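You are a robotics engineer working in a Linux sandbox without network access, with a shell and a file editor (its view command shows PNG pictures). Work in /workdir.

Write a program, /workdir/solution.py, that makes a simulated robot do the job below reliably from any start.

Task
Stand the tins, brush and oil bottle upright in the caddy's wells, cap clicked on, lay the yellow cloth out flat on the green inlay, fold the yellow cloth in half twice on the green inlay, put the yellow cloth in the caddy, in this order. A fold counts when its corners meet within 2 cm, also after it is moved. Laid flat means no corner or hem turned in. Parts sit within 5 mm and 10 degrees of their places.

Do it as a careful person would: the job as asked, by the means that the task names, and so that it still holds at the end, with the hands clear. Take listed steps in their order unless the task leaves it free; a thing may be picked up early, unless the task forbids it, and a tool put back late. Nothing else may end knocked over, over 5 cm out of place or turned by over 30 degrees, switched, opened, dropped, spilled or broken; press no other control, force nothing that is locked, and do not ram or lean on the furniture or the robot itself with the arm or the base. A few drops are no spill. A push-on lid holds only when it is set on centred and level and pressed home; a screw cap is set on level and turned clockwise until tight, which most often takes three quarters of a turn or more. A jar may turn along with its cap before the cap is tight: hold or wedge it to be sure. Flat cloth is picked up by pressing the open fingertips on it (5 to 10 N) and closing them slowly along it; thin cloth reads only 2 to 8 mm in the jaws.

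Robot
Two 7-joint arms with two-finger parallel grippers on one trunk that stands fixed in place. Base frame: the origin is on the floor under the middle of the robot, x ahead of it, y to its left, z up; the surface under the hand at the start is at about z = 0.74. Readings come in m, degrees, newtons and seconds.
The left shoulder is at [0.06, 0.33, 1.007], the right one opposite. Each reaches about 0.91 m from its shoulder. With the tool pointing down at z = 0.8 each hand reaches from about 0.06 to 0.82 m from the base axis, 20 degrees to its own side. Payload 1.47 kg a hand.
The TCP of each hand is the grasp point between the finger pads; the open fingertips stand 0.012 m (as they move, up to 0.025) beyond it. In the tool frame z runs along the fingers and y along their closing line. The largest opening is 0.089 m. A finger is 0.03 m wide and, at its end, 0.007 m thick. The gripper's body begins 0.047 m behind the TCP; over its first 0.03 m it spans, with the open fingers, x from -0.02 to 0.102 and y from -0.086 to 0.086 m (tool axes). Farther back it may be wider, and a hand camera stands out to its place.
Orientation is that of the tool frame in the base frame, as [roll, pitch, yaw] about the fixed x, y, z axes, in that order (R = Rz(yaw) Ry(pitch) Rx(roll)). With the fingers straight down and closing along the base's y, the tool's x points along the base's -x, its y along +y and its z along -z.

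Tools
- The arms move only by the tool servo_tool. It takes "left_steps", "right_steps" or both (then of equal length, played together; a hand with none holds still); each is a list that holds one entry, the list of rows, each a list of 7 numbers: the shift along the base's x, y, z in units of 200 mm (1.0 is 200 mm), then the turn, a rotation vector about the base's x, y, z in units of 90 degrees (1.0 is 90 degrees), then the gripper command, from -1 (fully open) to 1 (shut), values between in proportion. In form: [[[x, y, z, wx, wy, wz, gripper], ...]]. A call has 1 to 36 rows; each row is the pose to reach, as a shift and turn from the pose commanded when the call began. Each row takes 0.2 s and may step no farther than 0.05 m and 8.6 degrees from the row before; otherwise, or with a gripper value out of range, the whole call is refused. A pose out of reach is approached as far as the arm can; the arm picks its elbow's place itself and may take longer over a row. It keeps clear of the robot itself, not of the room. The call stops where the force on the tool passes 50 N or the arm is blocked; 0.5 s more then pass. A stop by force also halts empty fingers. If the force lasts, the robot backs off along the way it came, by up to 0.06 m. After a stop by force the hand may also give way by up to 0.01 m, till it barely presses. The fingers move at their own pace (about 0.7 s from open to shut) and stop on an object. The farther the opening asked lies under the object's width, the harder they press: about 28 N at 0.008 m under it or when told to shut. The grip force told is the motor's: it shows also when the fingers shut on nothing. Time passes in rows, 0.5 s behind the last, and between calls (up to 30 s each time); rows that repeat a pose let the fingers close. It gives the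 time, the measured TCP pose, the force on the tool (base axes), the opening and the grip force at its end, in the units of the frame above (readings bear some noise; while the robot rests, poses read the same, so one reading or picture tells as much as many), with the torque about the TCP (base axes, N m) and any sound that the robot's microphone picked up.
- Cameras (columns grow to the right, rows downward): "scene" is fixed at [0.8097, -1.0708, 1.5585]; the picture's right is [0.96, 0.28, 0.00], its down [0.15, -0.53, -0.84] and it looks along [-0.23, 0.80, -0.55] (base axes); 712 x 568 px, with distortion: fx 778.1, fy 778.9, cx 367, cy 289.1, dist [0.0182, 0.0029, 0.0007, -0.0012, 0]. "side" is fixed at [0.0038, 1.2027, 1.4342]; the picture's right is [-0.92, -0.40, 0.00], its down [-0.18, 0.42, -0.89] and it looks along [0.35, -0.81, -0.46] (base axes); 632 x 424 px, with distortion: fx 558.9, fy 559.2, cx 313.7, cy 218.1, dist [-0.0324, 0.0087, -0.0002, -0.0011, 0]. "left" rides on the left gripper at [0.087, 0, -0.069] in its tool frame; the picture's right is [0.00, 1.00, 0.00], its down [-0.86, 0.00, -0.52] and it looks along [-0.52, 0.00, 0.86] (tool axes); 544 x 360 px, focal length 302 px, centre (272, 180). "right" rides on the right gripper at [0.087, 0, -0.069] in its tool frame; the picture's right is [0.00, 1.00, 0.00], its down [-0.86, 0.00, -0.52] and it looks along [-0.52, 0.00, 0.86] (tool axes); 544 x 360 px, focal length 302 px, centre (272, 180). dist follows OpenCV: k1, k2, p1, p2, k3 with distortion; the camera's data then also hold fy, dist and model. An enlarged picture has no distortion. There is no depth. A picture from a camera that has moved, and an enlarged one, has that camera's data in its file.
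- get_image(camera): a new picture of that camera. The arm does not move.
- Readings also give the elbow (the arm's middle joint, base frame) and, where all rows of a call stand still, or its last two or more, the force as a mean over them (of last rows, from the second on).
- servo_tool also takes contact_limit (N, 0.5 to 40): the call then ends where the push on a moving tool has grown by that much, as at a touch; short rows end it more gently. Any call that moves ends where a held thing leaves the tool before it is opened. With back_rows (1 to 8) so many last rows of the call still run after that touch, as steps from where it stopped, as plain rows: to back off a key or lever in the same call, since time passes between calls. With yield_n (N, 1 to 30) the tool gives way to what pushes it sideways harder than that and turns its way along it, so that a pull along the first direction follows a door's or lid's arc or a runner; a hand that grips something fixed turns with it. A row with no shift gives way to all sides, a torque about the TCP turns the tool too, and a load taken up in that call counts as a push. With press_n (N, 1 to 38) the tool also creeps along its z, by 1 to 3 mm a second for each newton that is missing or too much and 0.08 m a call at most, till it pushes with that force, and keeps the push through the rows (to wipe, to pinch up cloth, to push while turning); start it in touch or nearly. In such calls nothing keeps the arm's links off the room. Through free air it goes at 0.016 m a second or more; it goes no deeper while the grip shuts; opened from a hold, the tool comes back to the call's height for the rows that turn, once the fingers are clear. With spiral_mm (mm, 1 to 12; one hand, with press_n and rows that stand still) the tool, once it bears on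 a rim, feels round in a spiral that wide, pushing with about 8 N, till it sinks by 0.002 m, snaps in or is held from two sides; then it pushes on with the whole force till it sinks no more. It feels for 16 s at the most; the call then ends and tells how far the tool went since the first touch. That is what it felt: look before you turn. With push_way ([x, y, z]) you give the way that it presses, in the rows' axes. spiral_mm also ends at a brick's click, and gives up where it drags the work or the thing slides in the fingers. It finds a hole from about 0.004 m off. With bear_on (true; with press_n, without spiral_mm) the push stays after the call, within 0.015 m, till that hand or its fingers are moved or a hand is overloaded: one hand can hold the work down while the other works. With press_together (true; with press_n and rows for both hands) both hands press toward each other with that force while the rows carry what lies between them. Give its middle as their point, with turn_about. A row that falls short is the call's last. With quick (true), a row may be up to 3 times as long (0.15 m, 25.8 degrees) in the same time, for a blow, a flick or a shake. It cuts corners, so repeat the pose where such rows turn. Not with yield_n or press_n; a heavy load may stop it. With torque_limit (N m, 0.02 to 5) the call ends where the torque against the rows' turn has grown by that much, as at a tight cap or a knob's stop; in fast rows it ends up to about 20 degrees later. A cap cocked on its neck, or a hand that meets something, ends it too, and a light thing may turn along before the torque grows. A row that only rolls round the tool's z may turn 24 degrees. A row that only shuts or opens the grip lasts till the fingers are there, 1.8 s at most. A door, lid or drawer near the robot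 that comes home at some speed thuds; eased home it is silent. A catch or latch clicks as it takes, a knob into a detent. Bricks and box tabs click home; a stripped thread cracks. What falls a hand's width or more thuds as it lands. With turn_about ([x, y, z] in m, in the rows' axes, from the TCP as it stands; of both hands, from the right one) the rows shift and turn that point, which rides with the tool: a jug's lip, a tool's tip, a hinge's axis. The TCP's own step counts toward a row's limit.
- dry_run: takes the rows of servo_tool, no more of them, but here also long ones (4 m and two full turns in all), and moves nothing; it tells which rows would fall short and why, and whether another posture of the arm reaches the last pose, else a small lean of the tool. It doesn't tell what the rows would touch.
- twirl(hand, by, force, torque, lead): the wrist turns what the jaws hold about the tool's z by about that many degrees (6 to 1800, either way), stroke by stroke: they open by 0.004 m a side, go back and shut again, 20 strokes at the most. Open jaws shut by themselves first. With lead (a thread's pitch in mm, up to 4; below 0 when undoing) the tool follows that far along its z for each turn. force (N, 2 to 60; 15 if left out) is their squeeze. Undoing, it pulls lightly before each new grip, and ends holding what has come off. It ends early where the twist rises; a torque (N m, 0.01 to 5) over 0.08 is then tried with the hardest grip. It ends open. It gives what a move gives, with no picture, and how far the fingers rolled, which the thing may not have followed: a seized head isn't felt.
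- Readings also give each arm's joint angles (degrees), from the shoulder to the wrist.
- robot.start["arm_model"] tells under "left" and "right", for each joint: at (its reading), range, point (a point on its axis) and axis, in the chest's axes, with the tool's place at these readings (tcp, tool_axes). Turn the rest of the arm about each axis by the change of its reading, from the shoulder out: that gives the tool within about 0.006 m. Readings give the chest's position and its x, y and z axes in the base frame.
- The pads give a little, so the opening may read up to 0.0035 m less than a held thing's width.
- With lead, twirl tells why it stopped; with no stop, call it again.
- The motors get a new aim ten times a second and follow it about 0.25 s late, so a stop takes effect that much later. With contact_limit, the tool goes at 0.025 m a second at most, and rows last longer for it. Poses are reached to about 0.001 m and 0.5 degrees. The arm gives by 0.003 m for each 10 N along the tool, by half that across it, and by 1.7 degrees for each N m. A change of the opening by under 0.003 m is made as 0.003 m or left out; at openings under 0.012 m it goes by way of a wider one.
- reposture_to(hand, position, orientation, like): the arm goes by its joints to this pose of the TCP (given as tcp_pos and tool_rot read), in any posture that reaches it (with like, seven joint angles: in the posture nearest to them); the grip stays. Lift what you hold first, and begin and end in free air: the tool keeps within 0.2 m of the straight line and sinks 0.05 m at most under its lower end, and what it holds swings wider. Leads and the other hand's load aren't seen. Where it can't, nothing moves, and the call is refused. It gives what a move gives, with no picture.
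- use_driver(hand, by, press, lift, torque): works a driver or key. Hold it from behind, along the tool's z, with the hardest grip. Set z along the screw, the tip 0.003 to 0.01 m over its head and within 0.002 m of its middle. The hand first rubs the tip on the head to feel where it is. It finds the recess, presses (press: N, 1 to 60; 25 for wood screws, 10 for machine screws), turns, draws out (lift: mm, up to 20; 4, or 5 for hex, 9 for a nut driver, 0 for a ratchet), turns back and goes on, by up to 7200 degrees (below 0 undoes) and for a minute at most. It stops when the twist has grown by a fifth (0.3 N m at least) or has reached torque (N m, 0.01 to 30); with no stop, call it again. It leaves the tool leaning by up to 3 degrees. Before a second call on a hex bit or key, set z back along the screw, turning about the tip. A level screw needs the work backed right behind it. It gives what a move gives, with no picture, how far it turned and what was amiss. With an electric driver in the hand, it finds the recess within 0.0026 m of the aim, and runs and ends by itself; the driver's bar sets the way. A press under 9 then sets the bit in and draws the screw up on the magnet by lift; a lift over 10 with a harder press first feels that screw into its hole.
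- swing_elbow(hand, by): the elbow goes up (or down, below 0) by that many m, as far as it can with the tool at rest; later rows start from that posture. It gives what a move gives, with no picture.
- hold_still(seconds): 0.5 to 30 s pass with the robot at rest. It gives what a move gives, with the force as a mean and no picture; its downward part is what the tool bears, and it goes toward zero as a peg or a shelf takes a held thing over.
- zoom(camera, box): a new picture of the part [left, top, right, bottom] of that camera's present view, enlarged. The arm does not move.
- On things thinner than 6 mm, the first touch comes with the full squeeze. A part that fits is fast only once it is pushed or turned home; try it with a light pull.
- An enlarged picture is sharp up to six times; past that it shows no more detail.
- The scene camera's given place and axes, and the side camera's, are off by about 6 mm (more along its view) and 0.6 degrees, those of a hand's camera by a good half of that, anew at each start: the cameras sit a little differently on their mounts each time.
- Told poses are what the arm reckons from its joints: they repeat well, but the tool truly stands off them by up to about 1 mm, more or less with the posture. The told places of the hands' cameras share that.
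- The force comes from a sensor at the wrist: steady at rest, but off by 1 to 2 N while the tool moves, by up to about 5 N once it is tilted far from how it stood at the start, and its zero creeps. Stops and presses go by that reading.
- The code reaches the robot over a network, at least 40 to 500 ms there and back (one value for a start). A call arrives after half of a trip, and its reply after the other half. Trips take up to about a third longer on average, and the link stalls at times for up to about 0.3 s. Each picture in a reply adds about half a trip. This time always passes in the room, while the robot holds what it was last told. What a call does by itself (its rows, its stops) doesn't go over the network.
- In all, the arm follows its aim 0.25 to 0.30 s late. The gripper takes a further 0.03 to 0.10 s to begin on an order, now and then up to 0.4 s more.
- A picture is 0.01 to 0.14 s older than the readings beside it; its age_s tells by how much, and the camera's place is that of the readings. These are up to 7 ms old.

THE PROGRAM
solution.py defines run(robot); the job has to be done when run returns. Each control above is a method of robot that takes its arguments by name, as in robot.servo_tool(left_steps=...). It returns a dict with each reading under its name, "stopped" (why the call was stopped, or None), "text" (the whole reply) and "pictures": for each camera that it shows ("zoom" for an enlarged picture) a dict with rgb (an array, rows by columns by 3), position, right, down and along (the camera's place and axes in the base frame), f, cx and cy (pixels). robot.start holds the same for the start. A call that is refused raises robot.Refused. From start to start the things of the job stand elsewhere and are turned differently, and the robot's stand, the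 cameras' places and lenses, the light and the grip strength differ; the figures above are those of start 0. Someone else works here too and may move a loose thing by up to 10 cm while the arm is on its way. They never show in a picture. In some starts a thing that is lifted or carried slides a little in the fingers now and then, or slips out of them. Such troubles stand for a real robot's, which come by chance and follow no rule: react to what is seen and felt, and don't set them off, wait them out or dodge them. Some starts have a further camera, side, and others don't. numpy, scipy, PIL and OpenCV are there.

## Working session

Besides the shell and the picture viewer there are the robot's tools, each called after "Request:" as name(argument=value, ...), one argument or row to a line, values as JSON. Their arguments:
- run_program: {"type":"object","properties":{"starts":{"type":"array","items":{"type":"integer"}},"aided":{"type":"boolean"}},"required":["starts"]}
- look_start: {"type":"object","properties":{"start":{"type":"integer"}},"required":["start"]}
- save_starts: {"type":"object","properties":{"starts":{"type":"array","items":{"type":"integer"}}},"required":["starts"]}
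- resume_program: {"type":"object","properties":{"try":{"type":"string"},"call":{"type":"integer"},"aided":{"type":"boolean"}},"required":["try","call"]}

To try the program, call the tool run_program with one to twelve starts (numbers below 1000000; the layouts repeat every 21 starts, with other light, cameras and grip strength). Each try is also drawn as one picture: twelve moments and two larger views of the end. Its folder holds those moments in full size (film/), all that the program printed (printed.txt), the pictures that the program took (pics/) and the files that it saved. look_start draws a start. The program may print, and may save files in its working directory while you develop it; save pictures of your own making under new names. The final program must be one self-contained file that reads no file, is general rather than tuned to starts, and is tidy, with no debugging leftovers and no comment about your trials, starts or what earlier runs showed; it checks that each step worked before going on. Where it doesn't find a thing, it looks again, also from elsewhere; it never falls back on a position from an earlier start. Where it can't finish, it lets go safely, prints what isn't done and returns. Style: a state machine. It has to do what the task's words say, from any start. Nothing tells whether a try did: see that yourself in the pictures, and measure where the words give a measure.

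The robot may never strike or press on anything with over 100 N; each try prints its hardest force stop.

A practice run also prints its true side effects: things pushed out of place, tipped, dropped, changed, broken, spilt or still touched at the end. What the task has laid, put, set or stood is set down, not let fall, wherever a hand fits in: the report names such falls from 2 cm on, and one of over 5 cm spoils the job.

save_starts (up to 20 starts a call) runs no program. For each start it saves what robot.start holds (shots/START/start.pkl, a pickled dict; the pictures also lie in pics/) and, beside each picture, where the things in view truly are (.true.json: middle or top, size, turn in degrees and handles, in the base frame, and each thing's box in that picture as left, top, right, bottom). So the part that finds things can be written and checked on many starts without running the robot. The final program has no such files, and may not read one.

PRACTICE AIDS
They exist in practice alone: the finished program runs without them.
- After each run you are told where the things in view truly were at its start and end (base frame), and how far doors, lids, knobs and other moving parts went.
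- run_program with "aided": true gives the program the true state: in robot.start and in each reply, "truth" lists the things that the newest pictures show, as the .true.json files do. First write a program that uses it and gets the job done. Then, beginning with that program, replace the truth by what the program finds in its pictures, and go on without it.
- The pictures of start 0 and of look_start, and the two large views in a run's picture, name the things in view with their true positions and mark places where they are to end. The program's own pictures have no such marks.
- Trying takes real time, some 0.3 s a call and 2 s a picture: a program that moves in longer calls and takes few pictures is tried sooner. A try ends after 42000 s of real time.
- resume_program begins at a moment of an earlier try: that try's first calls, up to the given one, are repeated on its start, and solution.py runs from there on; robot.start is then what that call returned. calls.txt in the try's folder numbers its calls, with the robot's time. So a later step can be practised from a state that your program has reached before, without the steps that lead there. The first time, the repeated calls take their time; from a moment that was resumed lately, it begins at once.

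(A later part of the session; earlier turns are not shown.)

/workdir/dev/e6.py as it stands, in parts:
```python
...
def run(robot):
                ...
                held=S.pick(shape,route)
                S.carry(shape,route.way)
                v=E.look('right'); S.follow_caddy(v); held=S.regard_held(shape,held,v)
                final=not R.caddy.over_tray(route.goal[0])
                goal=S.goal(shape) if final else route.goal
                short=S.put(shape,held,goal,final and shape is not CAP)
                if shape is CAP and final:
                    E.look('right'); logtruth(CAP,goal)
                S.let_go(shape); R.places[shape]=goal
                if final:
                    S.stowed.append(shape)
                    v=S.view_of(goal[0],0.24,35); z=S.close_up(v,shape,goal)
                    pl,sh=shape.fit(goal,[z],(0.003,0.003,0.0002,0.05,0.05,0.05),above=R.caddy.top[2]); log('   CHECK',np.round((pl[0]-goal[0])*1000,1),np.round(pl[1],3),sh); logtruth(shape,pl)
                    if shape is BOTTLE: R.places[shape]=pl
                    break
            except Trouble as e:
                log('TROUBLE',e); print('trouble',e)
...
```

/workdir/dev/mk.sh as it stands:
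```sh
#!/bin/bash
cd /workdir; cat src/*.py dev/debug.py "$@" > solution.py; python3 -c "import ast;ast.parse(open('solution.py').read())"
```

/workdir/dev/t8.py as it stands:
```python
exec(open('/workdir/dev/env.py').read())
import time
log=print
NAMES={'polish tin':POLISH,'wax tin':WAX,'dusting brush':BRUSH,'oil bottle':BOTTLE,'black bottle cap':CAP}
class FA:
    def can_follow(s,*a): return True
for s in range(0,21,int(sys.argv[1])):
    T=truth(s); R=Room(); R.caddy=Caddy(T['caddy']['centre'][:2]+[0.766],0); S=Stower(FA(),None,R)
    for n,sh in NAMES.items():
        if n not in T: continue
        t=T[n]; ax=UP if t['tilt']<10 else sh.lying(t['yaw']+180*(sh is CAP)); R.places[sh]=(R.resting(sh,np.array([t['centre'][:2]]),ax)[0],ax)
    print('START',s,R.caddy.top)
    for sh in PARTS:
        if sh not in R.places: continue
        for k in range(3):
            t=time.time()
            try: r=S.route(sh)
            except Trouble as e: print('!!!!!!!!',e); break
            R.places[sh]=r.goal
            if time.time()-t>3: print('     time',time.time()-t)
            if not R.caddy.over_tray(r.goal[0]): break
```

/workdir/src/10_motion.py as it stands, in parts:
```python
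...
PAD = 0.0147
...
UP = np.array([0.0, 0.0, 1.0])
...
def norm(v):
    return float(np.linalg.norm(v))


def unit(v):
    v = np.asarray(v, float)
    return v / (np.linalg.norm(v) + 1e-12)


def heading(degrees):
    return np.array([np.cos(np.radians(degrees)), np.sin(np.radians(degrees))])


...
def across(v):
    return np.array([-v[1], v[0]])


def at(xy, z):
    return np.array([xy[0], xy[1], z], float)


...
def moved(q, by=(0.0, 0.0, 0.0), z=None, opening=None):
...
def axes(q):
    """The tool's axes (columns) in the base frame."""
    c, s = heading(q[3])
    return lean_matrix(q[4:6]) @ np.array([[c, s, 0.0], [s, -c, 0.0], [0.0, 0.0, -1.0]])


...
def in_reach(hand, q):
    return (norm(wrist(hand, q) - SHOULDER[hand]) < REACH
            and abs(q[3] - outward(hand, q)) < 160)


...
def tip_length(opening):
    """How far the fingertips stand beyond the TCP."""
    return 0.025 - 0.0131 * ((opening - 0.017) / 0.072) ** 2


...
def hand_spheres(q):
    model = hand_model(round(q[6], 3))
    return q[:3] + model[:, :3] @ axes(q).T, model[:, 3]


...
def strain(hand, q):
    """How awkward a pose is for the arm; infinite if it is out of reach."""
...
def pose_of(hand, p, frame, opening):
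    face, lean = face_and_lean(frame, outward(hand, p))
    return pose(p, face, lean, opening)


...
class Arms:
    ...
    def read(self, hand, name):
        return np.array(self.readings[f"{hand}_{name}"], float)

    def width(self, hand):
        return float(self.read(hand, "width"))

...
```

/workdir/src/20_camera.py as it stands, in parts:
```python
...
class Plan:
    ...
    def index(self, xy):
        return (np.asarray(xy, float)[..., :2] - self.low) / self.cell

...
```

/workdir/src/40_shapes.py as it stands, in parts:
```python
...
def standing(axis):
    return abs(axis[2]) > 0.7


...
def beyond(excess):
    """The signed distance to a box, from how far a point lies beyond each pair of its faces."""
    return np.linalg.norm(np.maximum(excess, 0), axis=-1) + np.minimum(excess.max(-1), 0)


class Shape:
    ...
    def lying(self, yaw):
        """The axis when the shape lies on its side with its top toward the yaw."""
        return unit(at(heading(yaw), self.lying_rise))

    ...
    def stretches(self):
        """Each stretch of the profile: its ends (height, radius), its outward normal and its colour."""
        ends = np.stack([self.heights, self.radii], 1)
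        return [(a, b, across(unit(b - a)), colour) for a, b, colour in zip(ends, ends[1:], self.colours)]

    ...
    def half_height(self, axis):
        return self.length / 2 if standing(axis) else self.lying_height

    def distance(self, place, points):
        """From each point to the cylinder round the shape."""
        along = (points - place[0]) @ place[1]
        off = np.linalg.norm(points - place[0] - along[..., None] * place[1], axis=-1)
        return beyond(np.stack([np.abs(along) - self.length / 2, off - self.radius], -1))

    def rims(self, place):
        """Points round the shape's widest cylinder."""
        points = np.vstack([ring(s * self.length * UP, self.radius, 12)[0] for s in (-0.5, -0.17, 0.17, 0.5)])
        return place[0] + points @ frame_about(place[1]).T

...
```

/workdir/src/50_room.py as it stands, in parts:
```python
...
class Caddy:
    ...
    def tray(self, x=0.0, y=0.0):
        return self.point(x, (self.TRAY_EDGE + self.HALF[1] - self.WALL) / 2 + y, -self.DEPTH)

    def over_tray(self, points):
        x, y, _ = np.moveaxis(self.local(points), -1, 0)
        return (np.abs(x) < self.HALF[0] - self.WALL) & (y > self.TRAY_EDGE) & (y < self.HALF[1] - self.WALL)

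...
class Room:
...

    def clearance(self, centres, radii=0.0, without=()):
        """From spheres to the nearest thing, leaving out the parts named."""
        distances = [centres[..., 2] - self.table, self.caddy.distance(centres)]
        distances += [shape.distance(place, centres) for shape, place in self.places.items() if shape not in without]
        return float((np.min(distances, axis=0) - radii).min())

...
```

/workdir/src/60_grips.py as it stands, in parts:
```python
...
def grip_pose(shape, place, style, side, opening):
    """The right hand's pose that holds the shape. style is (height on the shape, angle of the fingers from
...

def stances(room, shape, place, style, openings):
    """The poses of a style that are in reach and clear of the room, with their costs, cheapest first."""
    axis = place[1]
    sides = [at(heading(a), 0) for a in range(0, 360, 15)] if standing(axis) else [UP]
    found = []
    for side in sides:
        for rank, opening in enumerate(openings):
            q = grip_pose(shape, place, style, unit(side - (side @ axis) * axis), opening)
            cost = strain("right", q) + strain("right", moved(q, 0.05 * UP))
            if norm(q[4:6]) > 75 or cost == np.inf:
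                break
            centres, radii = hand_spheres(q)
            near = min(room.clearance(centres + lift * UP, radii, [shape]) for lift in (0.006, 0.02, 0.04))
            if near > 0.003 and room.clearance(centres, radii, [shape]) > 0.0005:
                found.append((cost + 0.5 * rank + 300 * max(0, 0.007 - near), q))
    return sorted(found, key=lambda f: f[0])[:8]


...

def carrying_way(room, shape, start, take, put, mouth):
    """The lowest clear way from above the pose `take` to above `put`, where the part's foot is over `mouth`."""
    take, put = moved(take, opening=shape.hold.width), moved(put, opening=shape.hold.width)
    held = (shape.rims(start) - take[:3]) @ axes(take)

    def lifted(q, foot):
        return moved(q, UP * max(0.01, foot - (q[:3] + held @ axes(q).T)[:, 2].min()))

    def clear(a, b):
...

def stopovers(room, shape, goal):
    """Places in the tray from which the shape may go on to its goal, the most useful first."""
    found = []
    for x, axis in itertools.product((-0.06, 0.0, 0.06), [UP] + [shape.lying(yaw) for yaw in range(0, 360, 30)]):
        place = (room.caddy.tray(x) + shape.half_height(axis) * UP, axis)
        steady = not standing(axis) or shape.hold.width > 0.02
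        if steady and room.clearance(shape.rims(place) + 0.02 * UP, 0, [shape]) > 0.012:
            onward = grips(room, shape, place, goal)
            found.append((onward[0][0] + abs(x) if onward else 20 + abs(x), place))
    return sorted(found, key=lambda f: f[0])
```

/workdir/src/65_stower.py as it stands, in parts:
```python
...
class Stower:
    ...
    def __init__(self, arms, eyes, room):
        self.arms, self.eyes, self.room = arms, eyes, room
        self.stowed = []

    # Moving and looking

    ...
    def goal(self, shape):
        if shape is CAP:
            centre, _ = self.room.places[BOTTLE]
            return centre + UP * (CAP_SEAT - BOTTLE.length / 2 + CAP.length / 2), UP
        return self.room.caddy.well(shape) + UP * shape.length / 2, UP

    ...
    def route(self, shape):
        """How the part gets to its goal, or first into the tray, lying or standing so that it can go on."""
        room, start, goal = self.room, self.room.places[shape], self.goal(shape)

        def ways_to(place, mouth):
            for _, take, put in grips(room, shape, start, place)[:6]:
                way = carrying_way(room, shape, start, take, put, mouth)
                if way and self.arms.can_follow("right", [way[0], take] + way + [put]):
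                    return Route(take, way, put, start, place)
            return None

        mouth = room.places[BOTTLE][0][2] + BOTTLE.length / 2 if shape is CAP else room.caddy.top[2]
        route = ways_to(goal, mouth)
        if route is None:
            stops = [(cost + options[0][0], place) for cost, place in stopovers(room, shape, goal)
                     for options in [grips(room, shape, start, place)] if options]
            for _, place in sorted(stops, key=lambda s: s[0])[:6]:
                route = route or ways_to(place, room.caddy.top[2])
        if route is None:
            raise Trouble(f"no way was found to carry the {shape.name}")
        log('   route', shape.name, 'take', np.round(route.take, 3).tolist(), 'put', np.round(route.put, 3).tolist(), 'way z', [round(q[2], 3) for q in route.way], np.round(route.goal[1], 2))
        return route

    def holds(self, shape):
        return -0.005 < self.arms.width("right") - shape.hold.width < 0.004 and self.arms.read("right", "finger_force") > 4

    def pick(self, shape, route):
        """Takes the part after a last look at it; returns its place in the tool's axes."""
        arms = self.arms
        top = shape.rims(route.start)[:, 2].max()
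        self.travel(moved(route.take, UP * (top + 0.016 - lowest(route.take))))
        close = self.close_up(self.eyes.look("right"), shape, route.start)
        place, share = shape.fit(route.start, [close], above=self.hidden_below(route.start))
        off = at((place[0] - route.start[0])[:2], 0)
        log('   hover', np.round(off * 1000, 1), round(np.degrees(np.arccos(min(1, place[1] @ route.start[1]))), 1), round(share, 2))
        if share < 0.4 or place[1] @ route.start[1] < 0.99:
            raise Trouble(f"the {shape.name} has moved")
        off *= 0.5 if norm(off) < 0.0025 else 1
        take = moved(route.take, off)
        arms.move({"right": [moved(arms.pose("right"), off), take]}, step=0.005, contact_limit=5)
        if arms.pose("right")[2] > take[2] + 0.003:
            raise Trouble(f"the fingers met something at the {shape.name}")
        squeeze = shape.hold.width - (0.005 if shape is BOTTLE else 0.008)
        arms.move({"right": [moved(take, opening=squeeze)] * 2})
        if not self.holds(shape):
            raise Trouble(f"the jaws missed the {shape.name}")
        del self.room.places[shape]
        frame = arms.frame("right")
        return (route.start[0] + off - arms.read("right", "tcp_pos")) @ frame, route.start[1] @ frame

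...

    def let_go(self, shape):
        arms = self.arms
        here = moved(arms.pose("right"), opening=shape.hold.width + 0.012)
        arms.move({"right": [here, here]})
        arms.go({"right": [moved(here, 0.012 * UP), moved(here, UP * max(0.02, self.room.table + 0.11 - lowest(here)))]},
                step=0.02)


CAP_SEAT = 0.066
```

```bash
cd /workdir; python3 - <<'EOF'
p='/workdir/src/40_shapes.py'; s=open(p).read()
a=s.index('    def distance(self'); b=s.index('    def rims(')
s=s[:a]+'''    def distance(self, place, points):
        """From each point to the cylinders that enclose the shape's stretches."""
        along = (points - place[0]) @ place[1]
        off = np.linalg.norm(points - place[0] - along[..., None] * place[1], axis=-1)
        along, off = along[..., None], off[..., None]
        return beyond(np.stack([np.maximum(self.heights[:-1] - along, along - self.heights[1:]),
                                off - np.maximum(self.radii[:-1], self.radii[1:])], -1)).min(-1)

'''+s[b:]
open(p,'w').write(s)
p='/workdir/src/60_grips.py'; s=open(p).read()
a=s.index('def stances('); b=s.index('def carrying_way')
c=s.index('def stopovers')
carry=s[b:c]
s=s[:a]+'''class Planner:
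    """Ways to move one part in the room as it is now."""

    def __init__(self, room, shape):
        self.room, self.shape = room, shape
        self.known = {}

    def clearance(self, centres, radii=0.0):
        return self.room.clearance(centres, radii, without=self.shape)

    def stances(self, place, style, margins):
        """The poses of a style that are in reach and clear of the room, with their costs, cheapest first."""
        key = (*place[0], *place[1], *style, *margins)
        if key in self.known:
            return self.known[key]
        axis, found = place[1], []
        for side in [at(heading(a), 0) for a in range(0, 360, 15)] if standing(axis) else [UP]:
            for rank, margin in enumerate(margins):
                q = grip_pose(self.shape, place, style, unit(side - (side @ axis) * axis), self.shape.hold.width + margin)
                cost = strain("right", q) + strain("right", moved(q, 0.05 * UP))
                if norm(q[4:6]) > 75 or cost == np.inf:
                    break
                centres, radii = hand_spheres(q)
                near = self.clearance(centres + np.array([0.006, 0.02, 0.04])[:, None, None] * UP, radii)
                if near > 0.003 and self.clearance(centres, radii) > 0.0005:
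                    found.append((cost + 0.5 * rank + 200 * max(0, 0.007 - near), q))
                    if near > 0.007:
                        break
        self.known[key] = sorted(found, key=lambda f: f[0])[:8]
        return self.known[key]

    def grips(self, start, goal):
        """Pairs of poses that take the part at the start and put it at the goal, with costs, cheapest first."""
        hold, length, found = self.shape.hold, self.shape.length, []
        styles = [(hold.top, 0), (hold.across, 90), (length - hold.top, 180)]
        if self.room.caddy.over_tray(start[0]):
            styles += [(hold.aslant, a) for a in (33, 38, 43, 48)] + [(length - hold.aslant, 135)]
        for (height, angle), flip in itertools.product(styles, (1, -1)):
            takes = self.stances(start, (height, angle, flip), (0.022, 0.013))
            puts = self.stances(goal, (height, angle, flip), (0.012,)) if takes else []
            found += [(a + b + norm(take[3:6] - put[3:6]) / 200 + abs(take[3]) / 400, take, put)
                      for (a, take), (b, put) in itertools.product(takes, puts)]
        return sorted(found, key=lambda f: f[0])

    def way(self, start, take, put, mouth):
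        """The lowest clear way from above the pose `take` to above `put`, where the part's foot is over `mouth`."""
        take, put = moved(take, opening=self.shape.hold.width), moved(put, opening=self.shape.hold.width)
        held = (self.shape.rims(start) - take[:3]) @ axes(take)

        def lifted(q, foot):
            return moved(q, UP * max(0.01, foot - (q[:3] + held @ axes(q).T)[:, 2].min()))

        def clear(a, b):
            count = int(max(norm(a[:3] - b[:3]) / 0.008, norm(a[3:6] - b[3:6]) / 6)) + 2
            return all(self.clearance(q[:3] + held @ axes(q).T) > 0.0065 and self.clearance(*hand_spheres(q)) > 0.0065
                       for q in np.linspace(a, b, count))

        aside = at(across(unit(put[:2] - take[:2])), 0)
        for extra in (0, 0.012, 0.025, 0.045, 0.07, 0.09):
            level = self.room.caddy.top[2] + 0.009 + extra
            first, last = lifted(take, level), lifted(put, max(level, mouth + 0.009))
            if not (clear(first, first) and clear(last, last)):
                continue
            if clear(first, last):
                return [first, last]
            for off, share in itertools.product((0, 0.05, -0.05, 0.1, -0.1), (0.7, 0.4, 1.0, 0.0)):
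                via = moved(first + share * (last - first), off * aside, z=last[2] if share > 0.5 else None)
                if in_reach("right", via) and clear(first, via) and clear(via, last):
                    return [first, via, via, last]
        return None

    def stopovers(self, start, goal):
        """Places in the tray that the part can be brought to, first those from which it goes on best."""
        shape, found = self.shape, []
        ways = [shape.lying(yaw) for yaw in range(0, 360, 30)] + [UP] * (shape.hold.width > 0.02)
        for x, axis in itertools.product((-0.06, 0.0, 0.06), ways):
            place = (self.room.caddy.tray(x) + shape.half_height(axis) * UP, axis)
            there = self.clearance(shape.rims(place) + 0.02 * UP) > 0.012 and self.grips(start, place)
            if there:
                onward = self.grips(place, goal)
                found.append((there[0][0] + (2 * onward[0][0] if onward else 50) + abs(x), place))
        return [place for _, place in sorted(found, key=lambda f: f[0])]
'''
open(p,'w').write(s)
p='/workdir/src/50_room.py'; s=open(p).read()
s=s.replace("without=()):\n        \"\"\"From spheres to the nearest thing, leaving out the parts named.","without=None):\n        \"\"\"From spheres to the nearest thing, leaving out the part named.").replace("if shape not in without]","if shape is not without]")
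open(p,'w').write(s)
p='/workdir/src/65_stower.py'; s=open(p).read()
s=s.replace('''self.room.places[shape], self.goal(shape)

''','''self.room.places[shape], self.goal(shape)
        planner = Planner(room, shape)

''').replace("grips(room, shape, start, place)[:6]","planner.grips(start, place)[:6]").replace("carrying_way(room, shape, start, take, put, mouth)","planner.way(start, take, put, mouth)")
s=s.replace('''            stops = [(cost + options[0][0], place) for cost, place in stopovers(room, shape, goal)
                     for options in [grips(room, shape, start, place)] if options]
            for _, place in sorted(stops, key=lambda s: s[0])[:6]:
''','''            for place in planner.stopovers(start, goal)[:6]:
''').replace("[round(q[2], 3) for q in route.way]","[round(float(q[2]), 3) for q in route.way]").replace("CAP_SEAT = 0.066","CAP_SEAT = 0.069")
open(p,'w').write(s)
EOF
time python3 dev/t8.py 5 | grep -v "tin\|oil"; dev/mk.sh dev/e6.py
```

```text
START 0 [ 0.648 -0.27   0.766]
   route brush take [0.471, -0.006, 0.768, 17.0, 1.569, 0.48, 0.036] put [0.653, -0.246, 0.773, 120.0, -0.82, 1.421, 0.026] way z [0.805, 0.805] [-0.5   0.87  0.03]
   route brush take [0.64, -0.224, 0.776, -60.0, 22.68, -39.282, 0.036] put [0.735, -0.387, 0.804, -120.0, 21.5, 37.239, 0.026] way z [0.82, 0.846, 0.846, 0.846] [0. 0. 1.]
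!!!!!!!! no way was found to carry the bottle cap
START 5 [ 0.698 -0.32   0.766]
   route brush take [0.492, -0.15, 0.768, 35.0, 1.344, 0.941, 0.036] put [0.638, -0.298, 0.773, 90.0, 0.0, 1.641, 0.026] way z [0.805, 0.805] [0.   1.   0.03]
   route brush take [0.638, -0.275, 0.777, 90.0, -0.0, -40.359, 0.036] put [0.78, -0.434, 0.802, 45.0, 33.941, 33.941, 0.026] way z [0.821, 0.844, 0.844, 0.844] [0. 0. 1.]
   route bottle cap take [0.504, -0.458, 0.766, -20.0, -0.0, 0.0, 0.04] put [0.698, -0.288, 0.771, 120.0, 0.0, -0.0, 0.03] way z [0.801, 0.801, 0.801, 0.801] [-0.5   0.87  0.  ]
   route bottle cap take [0.692, -0.278, 0.774, -60.0, 23.5, -40.703, 0.04] put [0.73, -0.435, 0.836, -120.0, 21.5, 37.239, 0.03] way z [0.804, 0.86, 0.86, 0.86] [0. 0. 1.]
START 10 [ 0.548 -0.32   0.766]
   route brush take [0.388, -0.074, 0.768, 34.0, 1.36, 0.917, 0.036] put [0.553, -0.296, 0.773, 120.0, -0.82, 1.421, 0.026] way z [0.805, 0.805] [-0.5   0.87  0.03]
   route brush take [0.54, -0.274, 0.776, -60.0, 22.68, -39.282, 0.036] put [0.64, -0.439, 0.804, -105.0, 11.129, 41.535, 0.026] way z [0.82, 0.846, 0.846, 0.846] [0. 0. 1.]
   route bottle cap take [0.313, -0.44, 0.766, -65.0, -0.0, 0.0, 0.04] put [0.488, -0.288, 0.771, -90.0, 0.0, 0.0, 0.03] way z [0.801, 0.801] [-0. -1.  0.]
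   route bottle cap take [0.488, -0.296, 0.775, 90.0, 0.0, 42.0, 0.04] put [0.59, -0.397, 0.834, 90.0, -0.0, -48.0, 0.03] way z [0.805, 0.857, 0.857, 0.857] [0. 0. 1.]
START 15 [ 0.698 -0.22   0.766]
   route brush take [0.604, -0.022, 0.768, -13.0, 1.599, -0.369, 0.036] put [0.643, -0.196, 0.773, 120.0, -0.82, 1.421, 0.026] way z [0.805, 0.805] [-0.5   0.87  0.03]
   route brush take [0.632, -0.177, 0.777, -60.0, 20.18, -34.952, 0.036] put [0.785, -0.337, 0.802, -120.0, 24.0, 41.569, 0.026] way z [0.821, 0.844] [0. 0. 1.]
   route bottle cap take [0.487, -0.362, 0.766, 34.0, -0.0, -0.0, 0.04] put [0.638, -0.188, 0.771, 120.0, 0.0, -0.0, 0.03] way z [0.801, 0.801] [-0.5   0.87  0.  ]
   route bottle cap take [0.632, -0.178, 0.774, -60.0, 23.5, -40.703, 0.04] put [0.73, -0.335, 0.836, -120.0, 21.5, 37.239, 0.03] way z [0.804, 0.86, 0.86, 0.86] [0. 0. 1.]
START 20 [ 0.548 -0.27   0.766]
   route brush take [0.459, -0.078, 0.768, -9.0, 1.62, -0.257, 0.036] put [0.548, -0.227, 0.773, -90.0, -0.0, -1.641, 0.026] way z [0.805, 0.805] [-0.   -1.    0.03]
   route brush take [0.548, -0.25, 0.777, 90.0, 0.0, 40.359, 0.036] put [0.646, -0.345, 0.802, 90.0, -0.0, -48.0, 0.026] way z [0.821, 0.844] [0. 0. 1.]
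   route bottle cap take [0.307, -0.386, 0.766, 92.0, -0.0, 0.0, 0.04] put [0.608, -0.238, 0.771, 30.0, 0.0, 0.0, 0.03] way z [0.801, 0.801, 0.801, 0.801] [-0.87 -0.5   0.  ]
   route bottle cap take [0.598, -0.243, 0.774, 30.0, 40.703, 23.5, 0.04] put [0.59, -0.347, 0.836, 90.0, -0.0, -43.0, 0.03] way z [0.804, 0.86, 0.86, 0.86] [0. 0. 1.]
real	0m24.745s
user	0m24.778s
sys	0m0.066s
```

```bash
cd /workdir; python3 - <<'EOF'
p='/workdir/src/60_grips.py'; s=open(p).read()
a=s.index('Route = '); b=s.index('class Planner')
s=s[:a]+'''# A grip's style: the height on the part where the fingers end, their angle from its axis, the camera's side,
# and the width between the jaws. A part held by its ends lies `height` off the middle of the pads.
Style = collections.namedtuple("Style", "height angle flip width by_ends")
Route = collections.namedtuple("Route", "width take way put start goal")


def grip_pose(shape, place, style, side, margin):
    """The right hand's pose that holds the shape; side is the direction from its axis toward the hand."""
    centre, axis = place
    c, s = heading(style.angle)
    z, x = -c * axis - s * side, s * axis - c * side
    past = PAD if s < 0.01 else min(shape.hold.width / 2 - 0.0015, 0.012)
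    if style.by_ends:
        x = np.cross(axis, z)
        tip = centre - past * side + style.height * x
    else:
        tip = centre + (style.height - shape.length / 2) * axis - past * side - PAD * np.sign(90 - style.angle) * x
    x = style.flip * x
    return pose_of("right", tip - tip_length(style.width) * z, np.stack([x, np.cross(z, x), z], 1), style.width + margin)


'''+s[b:]
s=s.replace("unit(side - (side @ axis) * axis), self.shape.hold.width + margin)","unit(side - (side @ axis) * axis), margin)")
a=s.index("        hold, length, found = self.shape"); b=s.index("        return sorted(found, key=lambda f: f[0])\n\n    def way")
s=s[:a]+'''        hold, length, found = self.shape.hold, self.shape.length, []
        holds = [(hold.top, 0), (hold.across, 90), (length - hold.top, 180)]
        if self.room.caddy.over_tray(start[0]):
            holds += [(hold.aslant, a) for a in (33, 38, 43, 48)] + [(length - hold.aslant, 135)]
        styles = [Style(height, angle, flip, hold.width, False) for height, angle in holds for flip in (1, -1)]
        if length < 0.05 and not standing(start[1]) and not standing(goal[1]):
            styles += [Style(off, 90, flip, length, True) for off in (0, -0.007, 0.007) for flip in (1, -1)]
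        for style in styles:
            takes = self.stances(start, style, (0.022, 0.013, 0.008))
            puts = self.stances(goal, style, (0.012,)) if takes else []
            awkward = style.by_ends * (1 + 100 * abs(style.height))
            found += [(a + b + awkward + norm(take[3:6] - put[3:6]) / 200 + abs(take[3]) / 400, style.width, take, put)
                      for (a, take), (b, put) in itertools.product(takes, puts)]
'''+s[b:]
s=s.replace("        take, put = moved(take, opening=self.shape.hold.width), moved(put, opening=self.shape.hold.width)\n","")
open(p,'w').write(s)
p='/workdir/src/65_stower.py'; s=open(p).read()
s=s.replace("for _, take, put in planner.grips","for _, width, take, put in planner.grips").replace("planner.way(start, take, put, mouth)","planner.way(start, moved(take, opening=width), moved(put, opening=width), mouth)").replace("Route(take,","Route(width, take,")
s=s.replace('''    def holds(self, shape):
        return -0.005 < self.arms.width("right") - shape.hold.width < 0.004 and''','''    def holds(self):
        return -0.005 < self.arms.width("right") - self.width < 0.004 and''').replace("self.holds(shape)","self.holds()")
s=s.replace("        squeeze = shape.hold.width - (0.005","        self.width = route.width\n        squeeze = route.width - (0.005")
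s=s.replace("        self.stowed = []\n","        self.stowed = []\n        self.width = 0.0\n").replace("def let_go(self, shape):","def let_go(self):").replace("opening=shape.hold.width + 0.012)","opening=self.width + 0.012)")
open(p,'w').write(s)
EOF
sed -i 's/S.let_go(shape)/S.let_go()/' dev/e6.py
(time python3 dev/t8.py 1) > dev/t8.out 2>&1 &
dev/mk.sh dev/e6.py
```

```text
(no output)
```

Request:
run_program(
  starts=[0,5,10,14],
  aided=true,
)

```text
start 0: the program ran to its end; ended at 299 s after 172 calls; force stops 0; side effects: none; picture: runs/009_start0/film.png
truly, at the start (base frame, m): polish tin middle [0.441, -0.191, 0.762], turned -89.0 degrees; wax tin middle [0.433, -0.266, 0.762], turned 114.0 degrees; oil bottle middle [0.434, -0.341, 0.782], turned -84.0 degrees; dusting brush middle [0.481, -0.003, 0.748], turned 17.0 degrees; black bottle cap middle [0.492, -0.379, 0.749], turned 100.0 degrees; yellow cloth middle [0.631, 0.088, 0.763], its own corners [[0.568, 0.133, 0.741], [0.521, 0.071, 0.753], [0.729, 0.063, 0.744], [0.645, 0.188, 0.741]], 21% lying open; green inlay top [0.688, 0.227, 0.74], turned -90.0 degrees; caddy top [0.648, -0.238, 0.745], turned -90.0 degrees; caddy middle [0.648, -0.27, 0.753], turned -90.0 degrees
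truly, at the end (base frame, m): polish tin middle [0.559, -0.368, 0.767], turned -89.0 degrees; wax tin middle [0.629, -0.367, 0.767], turned 114.0 degrees; oil bottle middle [0.691, -0.368, 0.787], turned -83.0 degrees; dusting brush middle [0.747, -0.367, 0.789], turned 60.0 degrees; black bottle cap middle [0.691, -0.368, 0.822], turned 129.0 degrees; yellow cloth middle [0.631, 0.088, 0.763], its own corners [[0.568, 0.133, 0.741], [0.521, 0.071, 0.753], [0.729, 0.063, 0.744], [0.645, 0.188, 0.741]], 21% lying open; green inlay top [0.688, 0.227, 0.74], turned -90.0 degrees; caddy top [0.648, -0.238, 0.745], turned -90.0 degrees; caddy middle [0.648, -0.27, 0.753], turned -90.0 degrees; blue t-shirt middle [0.595, 0.382, 0.762], its own corners (two of the hem, then the upper outer ends) [[0.544, 0.359, 0.743], [0.599, 0.388, 0.742], [0.627, 0.32, 0.741], [0.551, 0.497, 0.741]], the middle of its top edge [0.64, 0.417, 0.742], 22% lying open
401

start 5: the program crashed; ended at 163 s after 89 calls; force stops 0; side effects: none; picture: runs/009_start5/film.png
truly, at the start (base frame, m): polish tin middle [0.492, -0.244, 0.762], turned -87.0 degrees; wax tin middle [0.459, -0.33, 0.762], turned -12.0 degrees; oil bottle middle [0.525, -0.349, 0.782], turned 143.0 degrees; dusting brush middle [0.5, -0.144, 0.748], turned 35.0 degrees; black bottle cap middle [0.504, -0.458, 0.749], turned 160.0 degrees; yellow cloth middle [0.699, 0.022, 0.756], its own corners [[0.645, 0.07, 0.741], [0.58, 0.041, 0.757], [0.754, -0.099, 0.743], [0.743, 0.064, 0.742]], 23% lying open; green inlay top [0.738, 0.177, 0.74], turned -90.0 degrees; caddy top [0.698, -0.288, 0.745], turned -90.0 degrees; caddy middle [0.698, -0.32, 0.753], turned -90.0 degrees
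truly, at the end (base frame, m): polish tin middle [0.61, -0.417, 0.767], turned -87.0 degrees; wax tin middle [0.678, -0.416, 0.767], turned -13.0 degrees; oil bottle middle [0.525, -0.349, 0.782], turned 143.0 degrees; dusting brush middle [0.795, -0.418, 0.789], turned 45.0 degrees; black bottle cap middle [0.504, -0.458, 0.749], turned 160.0 degrees; yellow cloth middle [0.699, 0.022, 0.756], its own corners [[0.645, 0.07, 0.741], [0.58, 0.041, 0.757], [0.754, -0.099, 0.743], [0.743, 0.064, 0.742]], 23% lying open; green inlay top [0.738, 0.177, 0.74], turned -90.0 degrees; caddy top [0.698, -0.288, 0.745], turned -90.0 degrees; caddy middle [0.698, -0.32, 0.753], turned -90.0 degrees; blue t-shirt middle [0.645, 0.332, 0.762], its own corners (two of the hem, then the upper outer ends) [[0.594, 0.309, 0.743], [0.649, 0.338, 0.742], [0.677, 0.27, 0.741], [0.601, 0.447, 0.741]], the middle of its top edge [0.69, 0.367, 0.742], 22% lying open
Traceback (most recent call last):
  File "solution.py", line 1348, in run
    v=S.view_of(goal[0],0.24,35); z=S.close_up(v,shape,goal)
                                    ~~~~~~~~~~^^^^^^^^^^^^^^
  File "solution.py", line 1028, in close_up
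    return self.eyes.zoom("right", view, place[0] + (shape.rims(place) - place[0]) * (1 + 0.012 / shape.length * 2))
           ~~~~~~~~~~~~~~^^^^^^^^^^^^^^^^^^^^^^^^^^^^^^^^^^^^^^^^^^^^^^^^^^^^^^^^^^^^^^^^^^^^^^^^^^^^^^^^^^^^^^^^^^^
  File "solution.py", line 435, in zoom
    height, width = whole.rgb.shape[:2]
                    ^^^^^^^^^
AttributeError: 'NoneType' object has no attribute 'rgb'

start 10: the program ran to its end; ended at 419 s after 257 calls; force stops 0; side effects: none; picture: runs/009_start10/film.png
truly, at the start (base frame, m): polish tin middle [0.365, -0.255, 0.762], turned -76.0 degrees; wax tin middle [0.352, -0.366, 0.762], turned -102.0 degrees; oil bottle middle [0.304, -0.251, 0.782], turned 91.0 degrees; dusting brush middle [0.396, -0.068, 0.748], turned 34.0 degrees; black bottle cap middle [0.313, -0.44, 0.749], turned 115.0 degrees; yellow cloth middle [0.548, 0.031, 0.762], its own corners [[0.48, 0.063, 0.741], [0.43, 0.006, 0.751], [0.61, -0.048, 0.741], [0.533, 0.08, 0.772]], 19% lying open; green inlay top [0.588, 0.177, 0.74], turned -90.0 degrees; caddy top [0.548, -0.288, 0.745], turned -90.0 degrees; caddy middle [0.548, -0.32, 0.753], turned -90.0 degrees; blue t-shirt middle [0.495, 0.332, 0.762], its own corners (two of the hem, then the upper outer ends) [[0.444, 0.309, 0.743], [0.499, 0.338, 0.742], [0.527, 0.27, 0.741], [0.451, 0.447, 0.741]], the middle of its top edge [0.54, 0.367, 0.742], 22% lying open
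truly, at the end (base frame, m): polish tin middle [0.46, -0.417, 0.767], turned -76.0 degrees; wax tin middle [0.528, -0.417, 0.767], turned -102.0 degrees; oil bottle middle [0.592, -0.417, 0.787], turned 89.0 degrees; dusting brush middle [0.647, -0.416, 0.789], turned 75.0 degrees; black bottle cap middle [0.592, -0.417, 0.822], turned 126.0 degrees; yellow cloth middle [0.548, 0.031, 0.762], its own corners [[0.48, 0.063, 0.741], [0.43, 0.006, 0.751], [0.61, -0.048, 0.741], [0.533, 0.08, 0.772]], 19% lying open; green inlay top [0.588, 0.177, 0.74], turned -90.0 degrees; caddy top [0.549, -0.287, 0.745], turned -90.0 degrees; caddy middle [0.549, -0.32, 0.753], turned -90.0 degrees; blue t-shirt middle [0.495, 0.332, 0.762], its own corners (two of the hem, then the upper outer ends) [[0.444, 0.309, 0.743], [0.499, 0.338, 0.742], [0.527, 0.27, 0.741], [0.451, 0.447, 0.741]], the middle of its top edge [0.54, 0.367, 0.742], 22% lying open; folded blue t-shirt middle [0.478, 0.648, 0.771], turned -89.0 degrees; folded blue t-shirt middle [0.488, 0.652, 0.75], turned -91.0 degrees
trouble the right hand did not arrive (stopped in row 14 (right hand): the held thing left the tool; the commanded pose is now the measured one)
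581

start 14: the program ran to its end; ended at 374 s after 241 calls; force stops 0; side effects: none; picture: runs/009_start14/film.png
truly, at the start (base frame, m): polish tin middle [0.397, -0.172, 0.762], turned -141.0 degrees; wax tin middle [0.399, -0.354, 0.762], turned -179.0 degrees; oil bottle middle [0.41, -0.415, 0.782], turned -35.0 degrees; dusting brush middle [0.403, 0.003, 0.748], turned -14.0 degrees; black bottle cap middle [0.346, -0.107, 0.749], turned -164.0 degrees; yellow cloth middle [0.527, 0.048, 0.76], its own corners [[0.459, 0.07, 0.741], [0.447, -0.049, 0.748], [0.57, -0.025, 0.741], [0.535, 0.195, 0.751]], 22% lying open; green inlay top [0.638, 0.227, 0.74], turned -90.0 degrees; caddy top [0.598, -0.238, 0.745], turned -90.0 degrees; caddy middle [0.598, -0.271, 0.753], turned -90.0 degrees; blue t-shirt middle [0.545, 0.382, 0.762], its own corners (two of the hem, then the upper outer ends) [[0.494, 0.359, 0.743], [0.549, 0.388, 0.742], [0.577, 0.32, 0.741], [0.501, 0.497, 0.741]], the middle of its top edge [0.59, 0.417, 0.742], 22% lying open
truly, at the end (base frame, m): polish tin middle [0.51, -0.368, 0.767], turned -141.0 degrees; wax tin middle [0.579, -0.368, 0.767], turned -178.0 degrees; oil bottle middle [0.64, -0.368, 0.787], turned -35.0 degrees; dusting brush middle [0.696, -0.368, 0.789], turned -75.0 degrees; black bottle cap middle [0.594, -0.238, 0.754], turned 30.0 degrees; yellow cloth middle [0.527, 0.048, 0.76], its own corners [[0.459, 0.07, 0.741], [0.448, -0.05, 0.749], [0.57, -0.025, 0.741], [0.535, 0.195, 0.751]], 22% lying open; green inlay top [0.638, 0.227, 0.74], turned -90.0 degrees; caddy top [0.598, -0.238, 0.745], turned -90.0 degrees; caddy middle [0.598, -0.271, 0.753], turned -90.0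 degrees; blue t-shirt middle [0.545, 0.382, 0.762], its own corners (two of the hem, then the upper outer ends) [[0.494, 0.359, 0.743], [0.549, 0.388, 0.742], [0.577, 0.32, 0.741], [0.501, 0.497, 0.741]], the middle of its top edge [0.59, 0.417, 0.742], 22% lying open
530
```

```bash
cd /workdir; grep -v "get_image\|zoom t\|dry_run" runs/009_start0/log.txt | grep -v "^#.*servo_tool t=[0-9.]* real[0-9]*  n" | cut -c1-260; grep -c . dev/t8.out; grep "!!!\|time" dev/t8.out | head -20
```

```text
CAL [ 0.64789652 -0.26949841  0.76579233] -0.1818960322281509 {'right': array([ 0.00148783, -0.00196553, -0.00445758,  0.00053994,  0.00175314,
        0.00025479])} {'right': array([126., 114., 102.])}
   survey 1 polish tin [(np.float64(0.82), [0.44, -0.191, 0.762])]
   survey 1 wax tin [(np.float64(0.81), [0.433, -0.264, 0.762])]
   survey 1 brush [(np.float64(0.73), [0.48, -0.003, 0.748])]
   survey 1 oil bottle [(np.float64(0.6), [0.434, -0.341, 0.782])]
   survey 1 bottle cap [(np.float64(0.73), [0.492, -0.378, 0.749])]
===== polish tin
   locate polish tin [ 0.4408 -0.1905  0.7618] [-0.  0.  1.] 0.98 0.99
      vs truth [-0.2  0.5 -0.2] truth [0.441, -0.191, 0.762] -89.0 0
   other wax tin 0.95
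   route polish tin take [0.441, -0.191, 0.79, 0.0, 0.0, -0.0, 0.069] put [0.559, -0.367, 0.795, -0.0, -0.0, -0.0, 0.059] way z [0.825, 0.825, 0.825, 0.825] [0. 0. 1.]
   hover [-0.4 -0.2  0. ] 0.0 0.86
#25 servo_tool t=52.2 real2 {'contact_limit': 5} n7 R[0.4413, -0.1901, 0.7893][0, 0, 0] F[-0.3, 0.6, 0.0] w0.0688 g0.1
   caddy [ 0.3 -0.3 -0. ] 0.02 0.73
   held [-0.7 -0.  -1.2] 0.4 0.99
      vs truth [ 0.4  1.1 -0.5] truth [0.558, -0.367, 0.797] -89.0 0
      vs truth [-0.3  1.1  0.7] truth [0.558, -0.367, 0.797] -89.0 0
#31 servo_tool t=62.5 real4 {'contact_limit': 4} n9 R[0.5591, -0.3681, 0.7945][0, 0, 0] F[-0.6, 0.1, 0.3] w0.0473 g27.6 | stopped in row 9 (right hand): the force on the tool changed by as much as was asked; the commanded pose now lies on the row's line, as fa
   put short -0.0
   CHECK [-0.7 -0.1  0. ] [0.005 0.001 1.   ] 0.7478260869565218
      vs truth [-0.8  0.9 -0.2] truth [0.559, -0.368, 0.767] -89.0 0
===== wax tin
   locate wax tin [ 0.4327 -0.265   0.7623] [-0. -0.  1.] 1.0 0.97
      vs truth [-0.3  1.   0.3] truth [0.433, -0.266, 0.762] 114.0 0
   other oil bottle 0.79
   route wax tin take [0.433, -0.265, 0.791, -0.0, 0.0, 0.0, 0.061] put [0.628, -0.367, 0.796, -0.0, -0.0, -0.0, 0.051] way z [0.826, 0.826, 0.826, 0.826] [0. 0. 1.]
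   hover [-0.9  0.3  0. ] 0.0 0.82
#44 servo_tool t=82.0 real2 {'contact_limit': 5} n8 R[0.4322, -0.2652, 0.7906][0, 0, 0] F[-0.3, 0.2, -0.1] w0.0625 g0.1
   caddy [0.2 0.2 0. ] -0.03 0.7
   held [-0.7  0.  -0.1] 0.2 0.97
      vs truth [ 0.3  0.8 -0. ] truth [0.628, -0.367, 0.797] 114.0 0
      vs truth [-0.4  0.8  0.1] truth [0.628, -0.367, 0.797] 114.0 0
#50 servo_tool t=91.6 real4 {'contact_limit': 4} n8 R[0.6275, -0.3674, 0.7959][0, 0, 0] F[0.7, 0.5, 1.9] w0.0387 g22.2
   put short 0.2
   CHECK [-0.6  0.5  0. ] [-0.003  0.002  1.   ] 0.89
      vs truth [-0.5  0.5  0.3] truth [0.628, -0.367, 0.767] 114.0 0
===== brush
   locate brush [ 0.4797 -0.0027  0.7481] [0.96 0.29 0.03] 0.92 0.94
      vs truth [-1.3  0.3  0.1] truth [0.481, -0.003, 0.748] 17.0 88
   route brush take [0.47, -0.006, 0.767, 16.924, 1.57, 0.478, 0.036] put [0.654, -0.246, 0.772, 120.0, -0.82, 1.421, 0.026] way z [0.805, 0.805] [-0.5   0.87  0.03]
   hover [-0.4  0.2  0. ] 0.0 0.95
#63 servo_tool t=108.5 real4 {'contact_limit': 5} n8 R[0.4698, -0.0052, 0.7672][17, 2, 0] F[-0.3, 0.4, 0.3] w0.036 g0.0
   caddy [ 0.3 -0.2  0. ] 0.17 0.63
   held [-0.  -0.   0.8] 0.2 0.66
      vs truth [ 0.9 -1.1 -0.3] truth [0.648, -0.235, 0.786] 106.0 88
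      vs truth [ 0.9 -1.1 -1.1] truth [0.648, -0.235, 0.786] 106.0 88
#69 servo_tool t=119.9 real4 {'contact_limit': 4} n9 R[0.6539, -0.2465, 0.7722][120, -1, 2] F[-0.2, 0.3, 0.5] w0.0135 g20.5 | stopped in row 9 (right hand): the force on the tool changed by as much as was asked; the commanded pose now lies on the row's line, a
   put short -0.1
===== brush
   locate brush [ 0.6487 -0.2368  0.7531] [-0.5   0.87  0.03] 0.95 0.98
      vs truth [ 0.7 -0.8  0.1] truth [0.648, -0.236, 0.753] 120.0 88
   route brush take [0.641, -0.224, 0.776, -60.216, 22.531, -39.368, 0.036] put [0.736, -0.387, 0.804, -120.0, 21.5, 37.239, 0.026] way z [0.82, 0.846, 0.846, 0.846] [0. 0. 1.]
   hover [-0.2 -0.   0. ] 0.0 0.93
#80 servo_tool t=138.8 real2 {'contact_limit': 5} n8 R[0.641, -0.2237, 0.7767][-60, 22, -39] F[-0.7, 1.0, 1.1] w0.0355 g0.0
   caddy [-0.3  1.3  0. ] -0.06 0.69
   held [-0.7 -0.   0.5] 1.3 1.0
      vs truth [ 0.  -0.3 -0.6] truth [0.747, -0.367, 0.831] 60.0 1
      vs truth [ 0.5  0.5 -0.5] truth [0.747, -0.367, 0.831] 60.0 1
#87 servo_tool t=152.3 real5 {'contact_limit': 4} n11 R[0.7351, -0.385, 0.8044][-120, 22, 37] F[0.3, -0.4, 0.9] w0.014 g21.5 | stopped in row 11 (right hand): the force on the tool changed by as much as was asked; the commanded pose now lies on the row's line,
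   put short 0.7
   CHECK [-0.2 -0.5 -0. ] [-0.008 -0.005  1.   ] 0.9711538461538461
      vs truth [-0.   0.5 -0.7] truth [0.746, -0.367, 0.789] 60.0 0
===== oil bottle
   locate oil bottle [ 0.434  -0.3406  0.7816] [-0.  0.  1.] 1.0 0.87
      vs truth [-0.   0.4 -0.4] truth [0.434, -0.341, 0.782] -84.0 0
   route oil bottle take [0.434, -0.341, 0.795, 0.0, 0.0, -0.0, 0.052] put [0.69, -0.366, 0.8, 0.0, -0.0, -0.0, 0.042] way z [0.83, 0.83, 0.83, 0.83] [0. 0. 1.]
   hover [-0.7  0.2  0. ] 0.0 0.94
#100 servo_tool t=173.1 real3 {'contact_limit': 5} n15 R[0.4339, -0.341, 0.795][0, 0, 0] F[-0.5, 0.3, 0.3] w0.0515 g0.0
   caddy [ 0.7 -0.7  0. ] -0.08 0.77
   held [-1.2 -0.  -0.9] 0.3 0.81
      vs truth [-0.   0.1 -0.8] truth [0.689, -0.365, 0.817] -84.0 0
      vs truth [-1.2  0.1  0.1] truth [0.689, -0.365, 0.817] -84.0 0
#106 servo_tool t=183.6 real3 {'contact_limit': 4} n8 R[0.6915, -0.3671, 0.8002][0, 0, 0] F[-1.2, -0.1, 2.9] w0.0305 g13.3
   put short -0.1
   CHECK [0.8 0.9 0. ] [-0.003 -0.001  1.   ] 0.92
      vs truth [-0.4  1.2 -0.4] truth [0.692, -0.367, 0.787] -84.0 0
===== bottle cap
   locate bottle cap [ 0.4919 -0.3791  0.7488] [ 0.14 -0.99 -0.  ] 1.0 0.82
      vs truth [-0.1 -0.1 -0.2] truth [0.492, -0.379, 0.749] 100.0 90
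   chamfer 0.08
   hollow [-0.14  0.99  0.  ] 0.33 1.0
   hollow [ 0.14 -0.99 -0.  ] 0.96 0.72
   route bottle cap take [0.492, -0.379, 0.766, 8.211, -0.0, 0.0, 0.044] put [0.649, -0.237, 0.771, -60.0, 0.0, 0.0, 0.034] way z [0.801, 0.801, 0.801, 0.801] [-0.87 -0.5   0.  ]
   hover [-0.2  0.4  0. ] 1.2 1.0
#128 servo_tool t=225.9 real3 {'contact_limit': 5} n8 R[0.492, -0.3785, 0.7662][8, 0, 0] F[-0.2, 0.5, 0.6] w0.044 g0.0
   caddy [ 2.3 -1.2 -0. ] 0.08 0.56
   held [-0.4  0.  -0.1] 0.0 0.6
      vs truth [ 1.5  1.  -0.6] truth [0.649, -0.237, 0.784] 41.0 90
      vs truth [ 1.4  1.4 -0.5] truth [0.649, -0.237, 0.784] 41.0 90
#134 servo_tool t=235.7 real6 {'contact_limit': 4} n8 R[0.6484, -0.2372, 0.7711][-60, 0, 0] F[0.0, 0.1, 2.0] w0.022 g27.9
   put short -0.1
===== bottle cap
   locate bottle cap [ 0.6473 -0.235   0.7538] [-0.86 -0.51 -0.  ] 1.0 0.69
      vs truth [ 0.3  1.  -0.2] truth [0.647, -0.236, 0.754] 121.0 90
   chamfer 0.08
   hollow [-0.86 -0.51 -0.  ] 0.93 0.69
   route bottle cap take [0.638, -0.241, 0.774, 30.569, 40.468, 23.903, 0.04] put [0.681, -0.348, 0.836, 120.0, 21.5, -37.239, 0.03] way z [0.804, 0.86, 0.86, 0.86] [0. 0. 1.]
   hover [-0.2  0.2  0. ] 0.1 1.0
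#151 servo_tool t=263.6 real3 {'contact_limit': 5} n8 R[0.6372, -0.24, 0.7731][30, 41, 23] F[-0.5, -0.9, 0.8] w0.0395 g0.0
   caddy [-2.  -0.3 -0. ] -0.16 0.69
   held [-0.3 -0.  -0.9] 0.2 0.52
      vs truth [-0.2  0.3 -1. ] truth [0.692, -0.365, 0.849] 135.0 0
      vs truth [-0.4  0.6 -0.2] truth [0.692, -0.365, 0.849] 135.0 0
#158 servo_tool t=276.8 real4 {'contact_limit': 4} n7 R[0.6822, -0.3486, 0.8346][120, 21, -37] F[-0.6, 1.0, 1.7] w0.018 g25.6
   put short -1.8
      vs truth [-0.4 -0.8  0.8] truth [0.692, -0.365, 0.824] 135.0 1
   CHECK [-0.9  0.5 -0. ] [-0.001  0.001  1.   ] 1.0
      vs truth [-0.3  1.7  1.8] truth [0.691, -0.367, 0.823] 129.0 0
#166 servo_tool t=290.0 real3 {'contact_limit': 3} n11 R[0.6916, -0.3662, 0.8585][0, 0, 0] F[-0.2, 0.6, 0.7] w0.0 g22.1 | stopped in row 8 (right hand): the force on the tool changed by as much as was asked; the commanded pose now lies on the row's line, as fa
      vs truth [ -0.4   1.2 -36.4] truth [0.692, -0.367, 0.823] 129.0 0
#168 servo_tool t=292.7 real4 {'press_n': 10, 'push_way': [0, 0, -1]} n8 R[0.6926, -0.3664, 0.8583][0, 0, 0] F[-2.0, 0.6, 9.9] w0.0 g22.1
rce: 22.1
right_joint angles: [149.7, -44.1, -141.6, 81.0, -28.7, 64.4, 12.8]
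right_elbow: [0.2781, -0.4192, 1.1891]
right joints allow a turn about the tool's z of: [170.0, -200.0]
chest position: [-0.0002, 0.0001, 1.007]
chest axes: [[1.0, 0.0, 0.0003], [0.0, 1.0, -0.0001], [-0.0003, 0.0001, 1.0]]
#169 servo_tool t=295.1 real4 {'press_n': 20, 'push_way': [0, 0, -1]} n8 R[0.6938, -0.3658, 0.8578][0, 1, 0] F[-4.5, 0.5, 19.0] w0.0 g22.4
_force: 22.4
right_joint angles: [149.8, -44.3, -141.5, 80.8, -29.1, 64.2, 13.1]
right_elbow: [0.2791, -0.42, 1.188]
right joints allow a turn about the tool's z of: [170.0, -200.0]
chest position: [-0.0005, 0.0002, 1.007]
chest axes: [[1.0, 0.0, 0.0005], [0.0, 1.0, -0.0002], [-0.0005, 0.0002, 1.0]]
#170 servo_tool t=297.5 real4 {'press_n': 36, 'push_way': [0, 0, -1]} n8 R[0.6958, -0.3658, 0.8576][0, 1, 0] F[-10.0, 0.1, 35.3] w0.0 g21.9 | heard: snap
ight_joint angles: [149.8, -44.8, -141.3, 80.3, -29.5, 64.3, 13.2]
right_elbow: [0.2799, -0.4198, 1.1859]
right joints allow a turn about the tool's z of: [170.0, -200.0]
chest position: [-0.0008, 0.0004, 1.0069]
chest axes: [[1.0, 0.0, 0.001], [0.0, 1.0, -0.0004], [-0.001, 0.0004, 1.0]]
heard: snap
      vs truth [  0.6   2.2 -35.4] truth [0.691, -0.368, 0.822] 129.0 0
173
     time 3.683558940887451
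     time 3.9830477237701416
```

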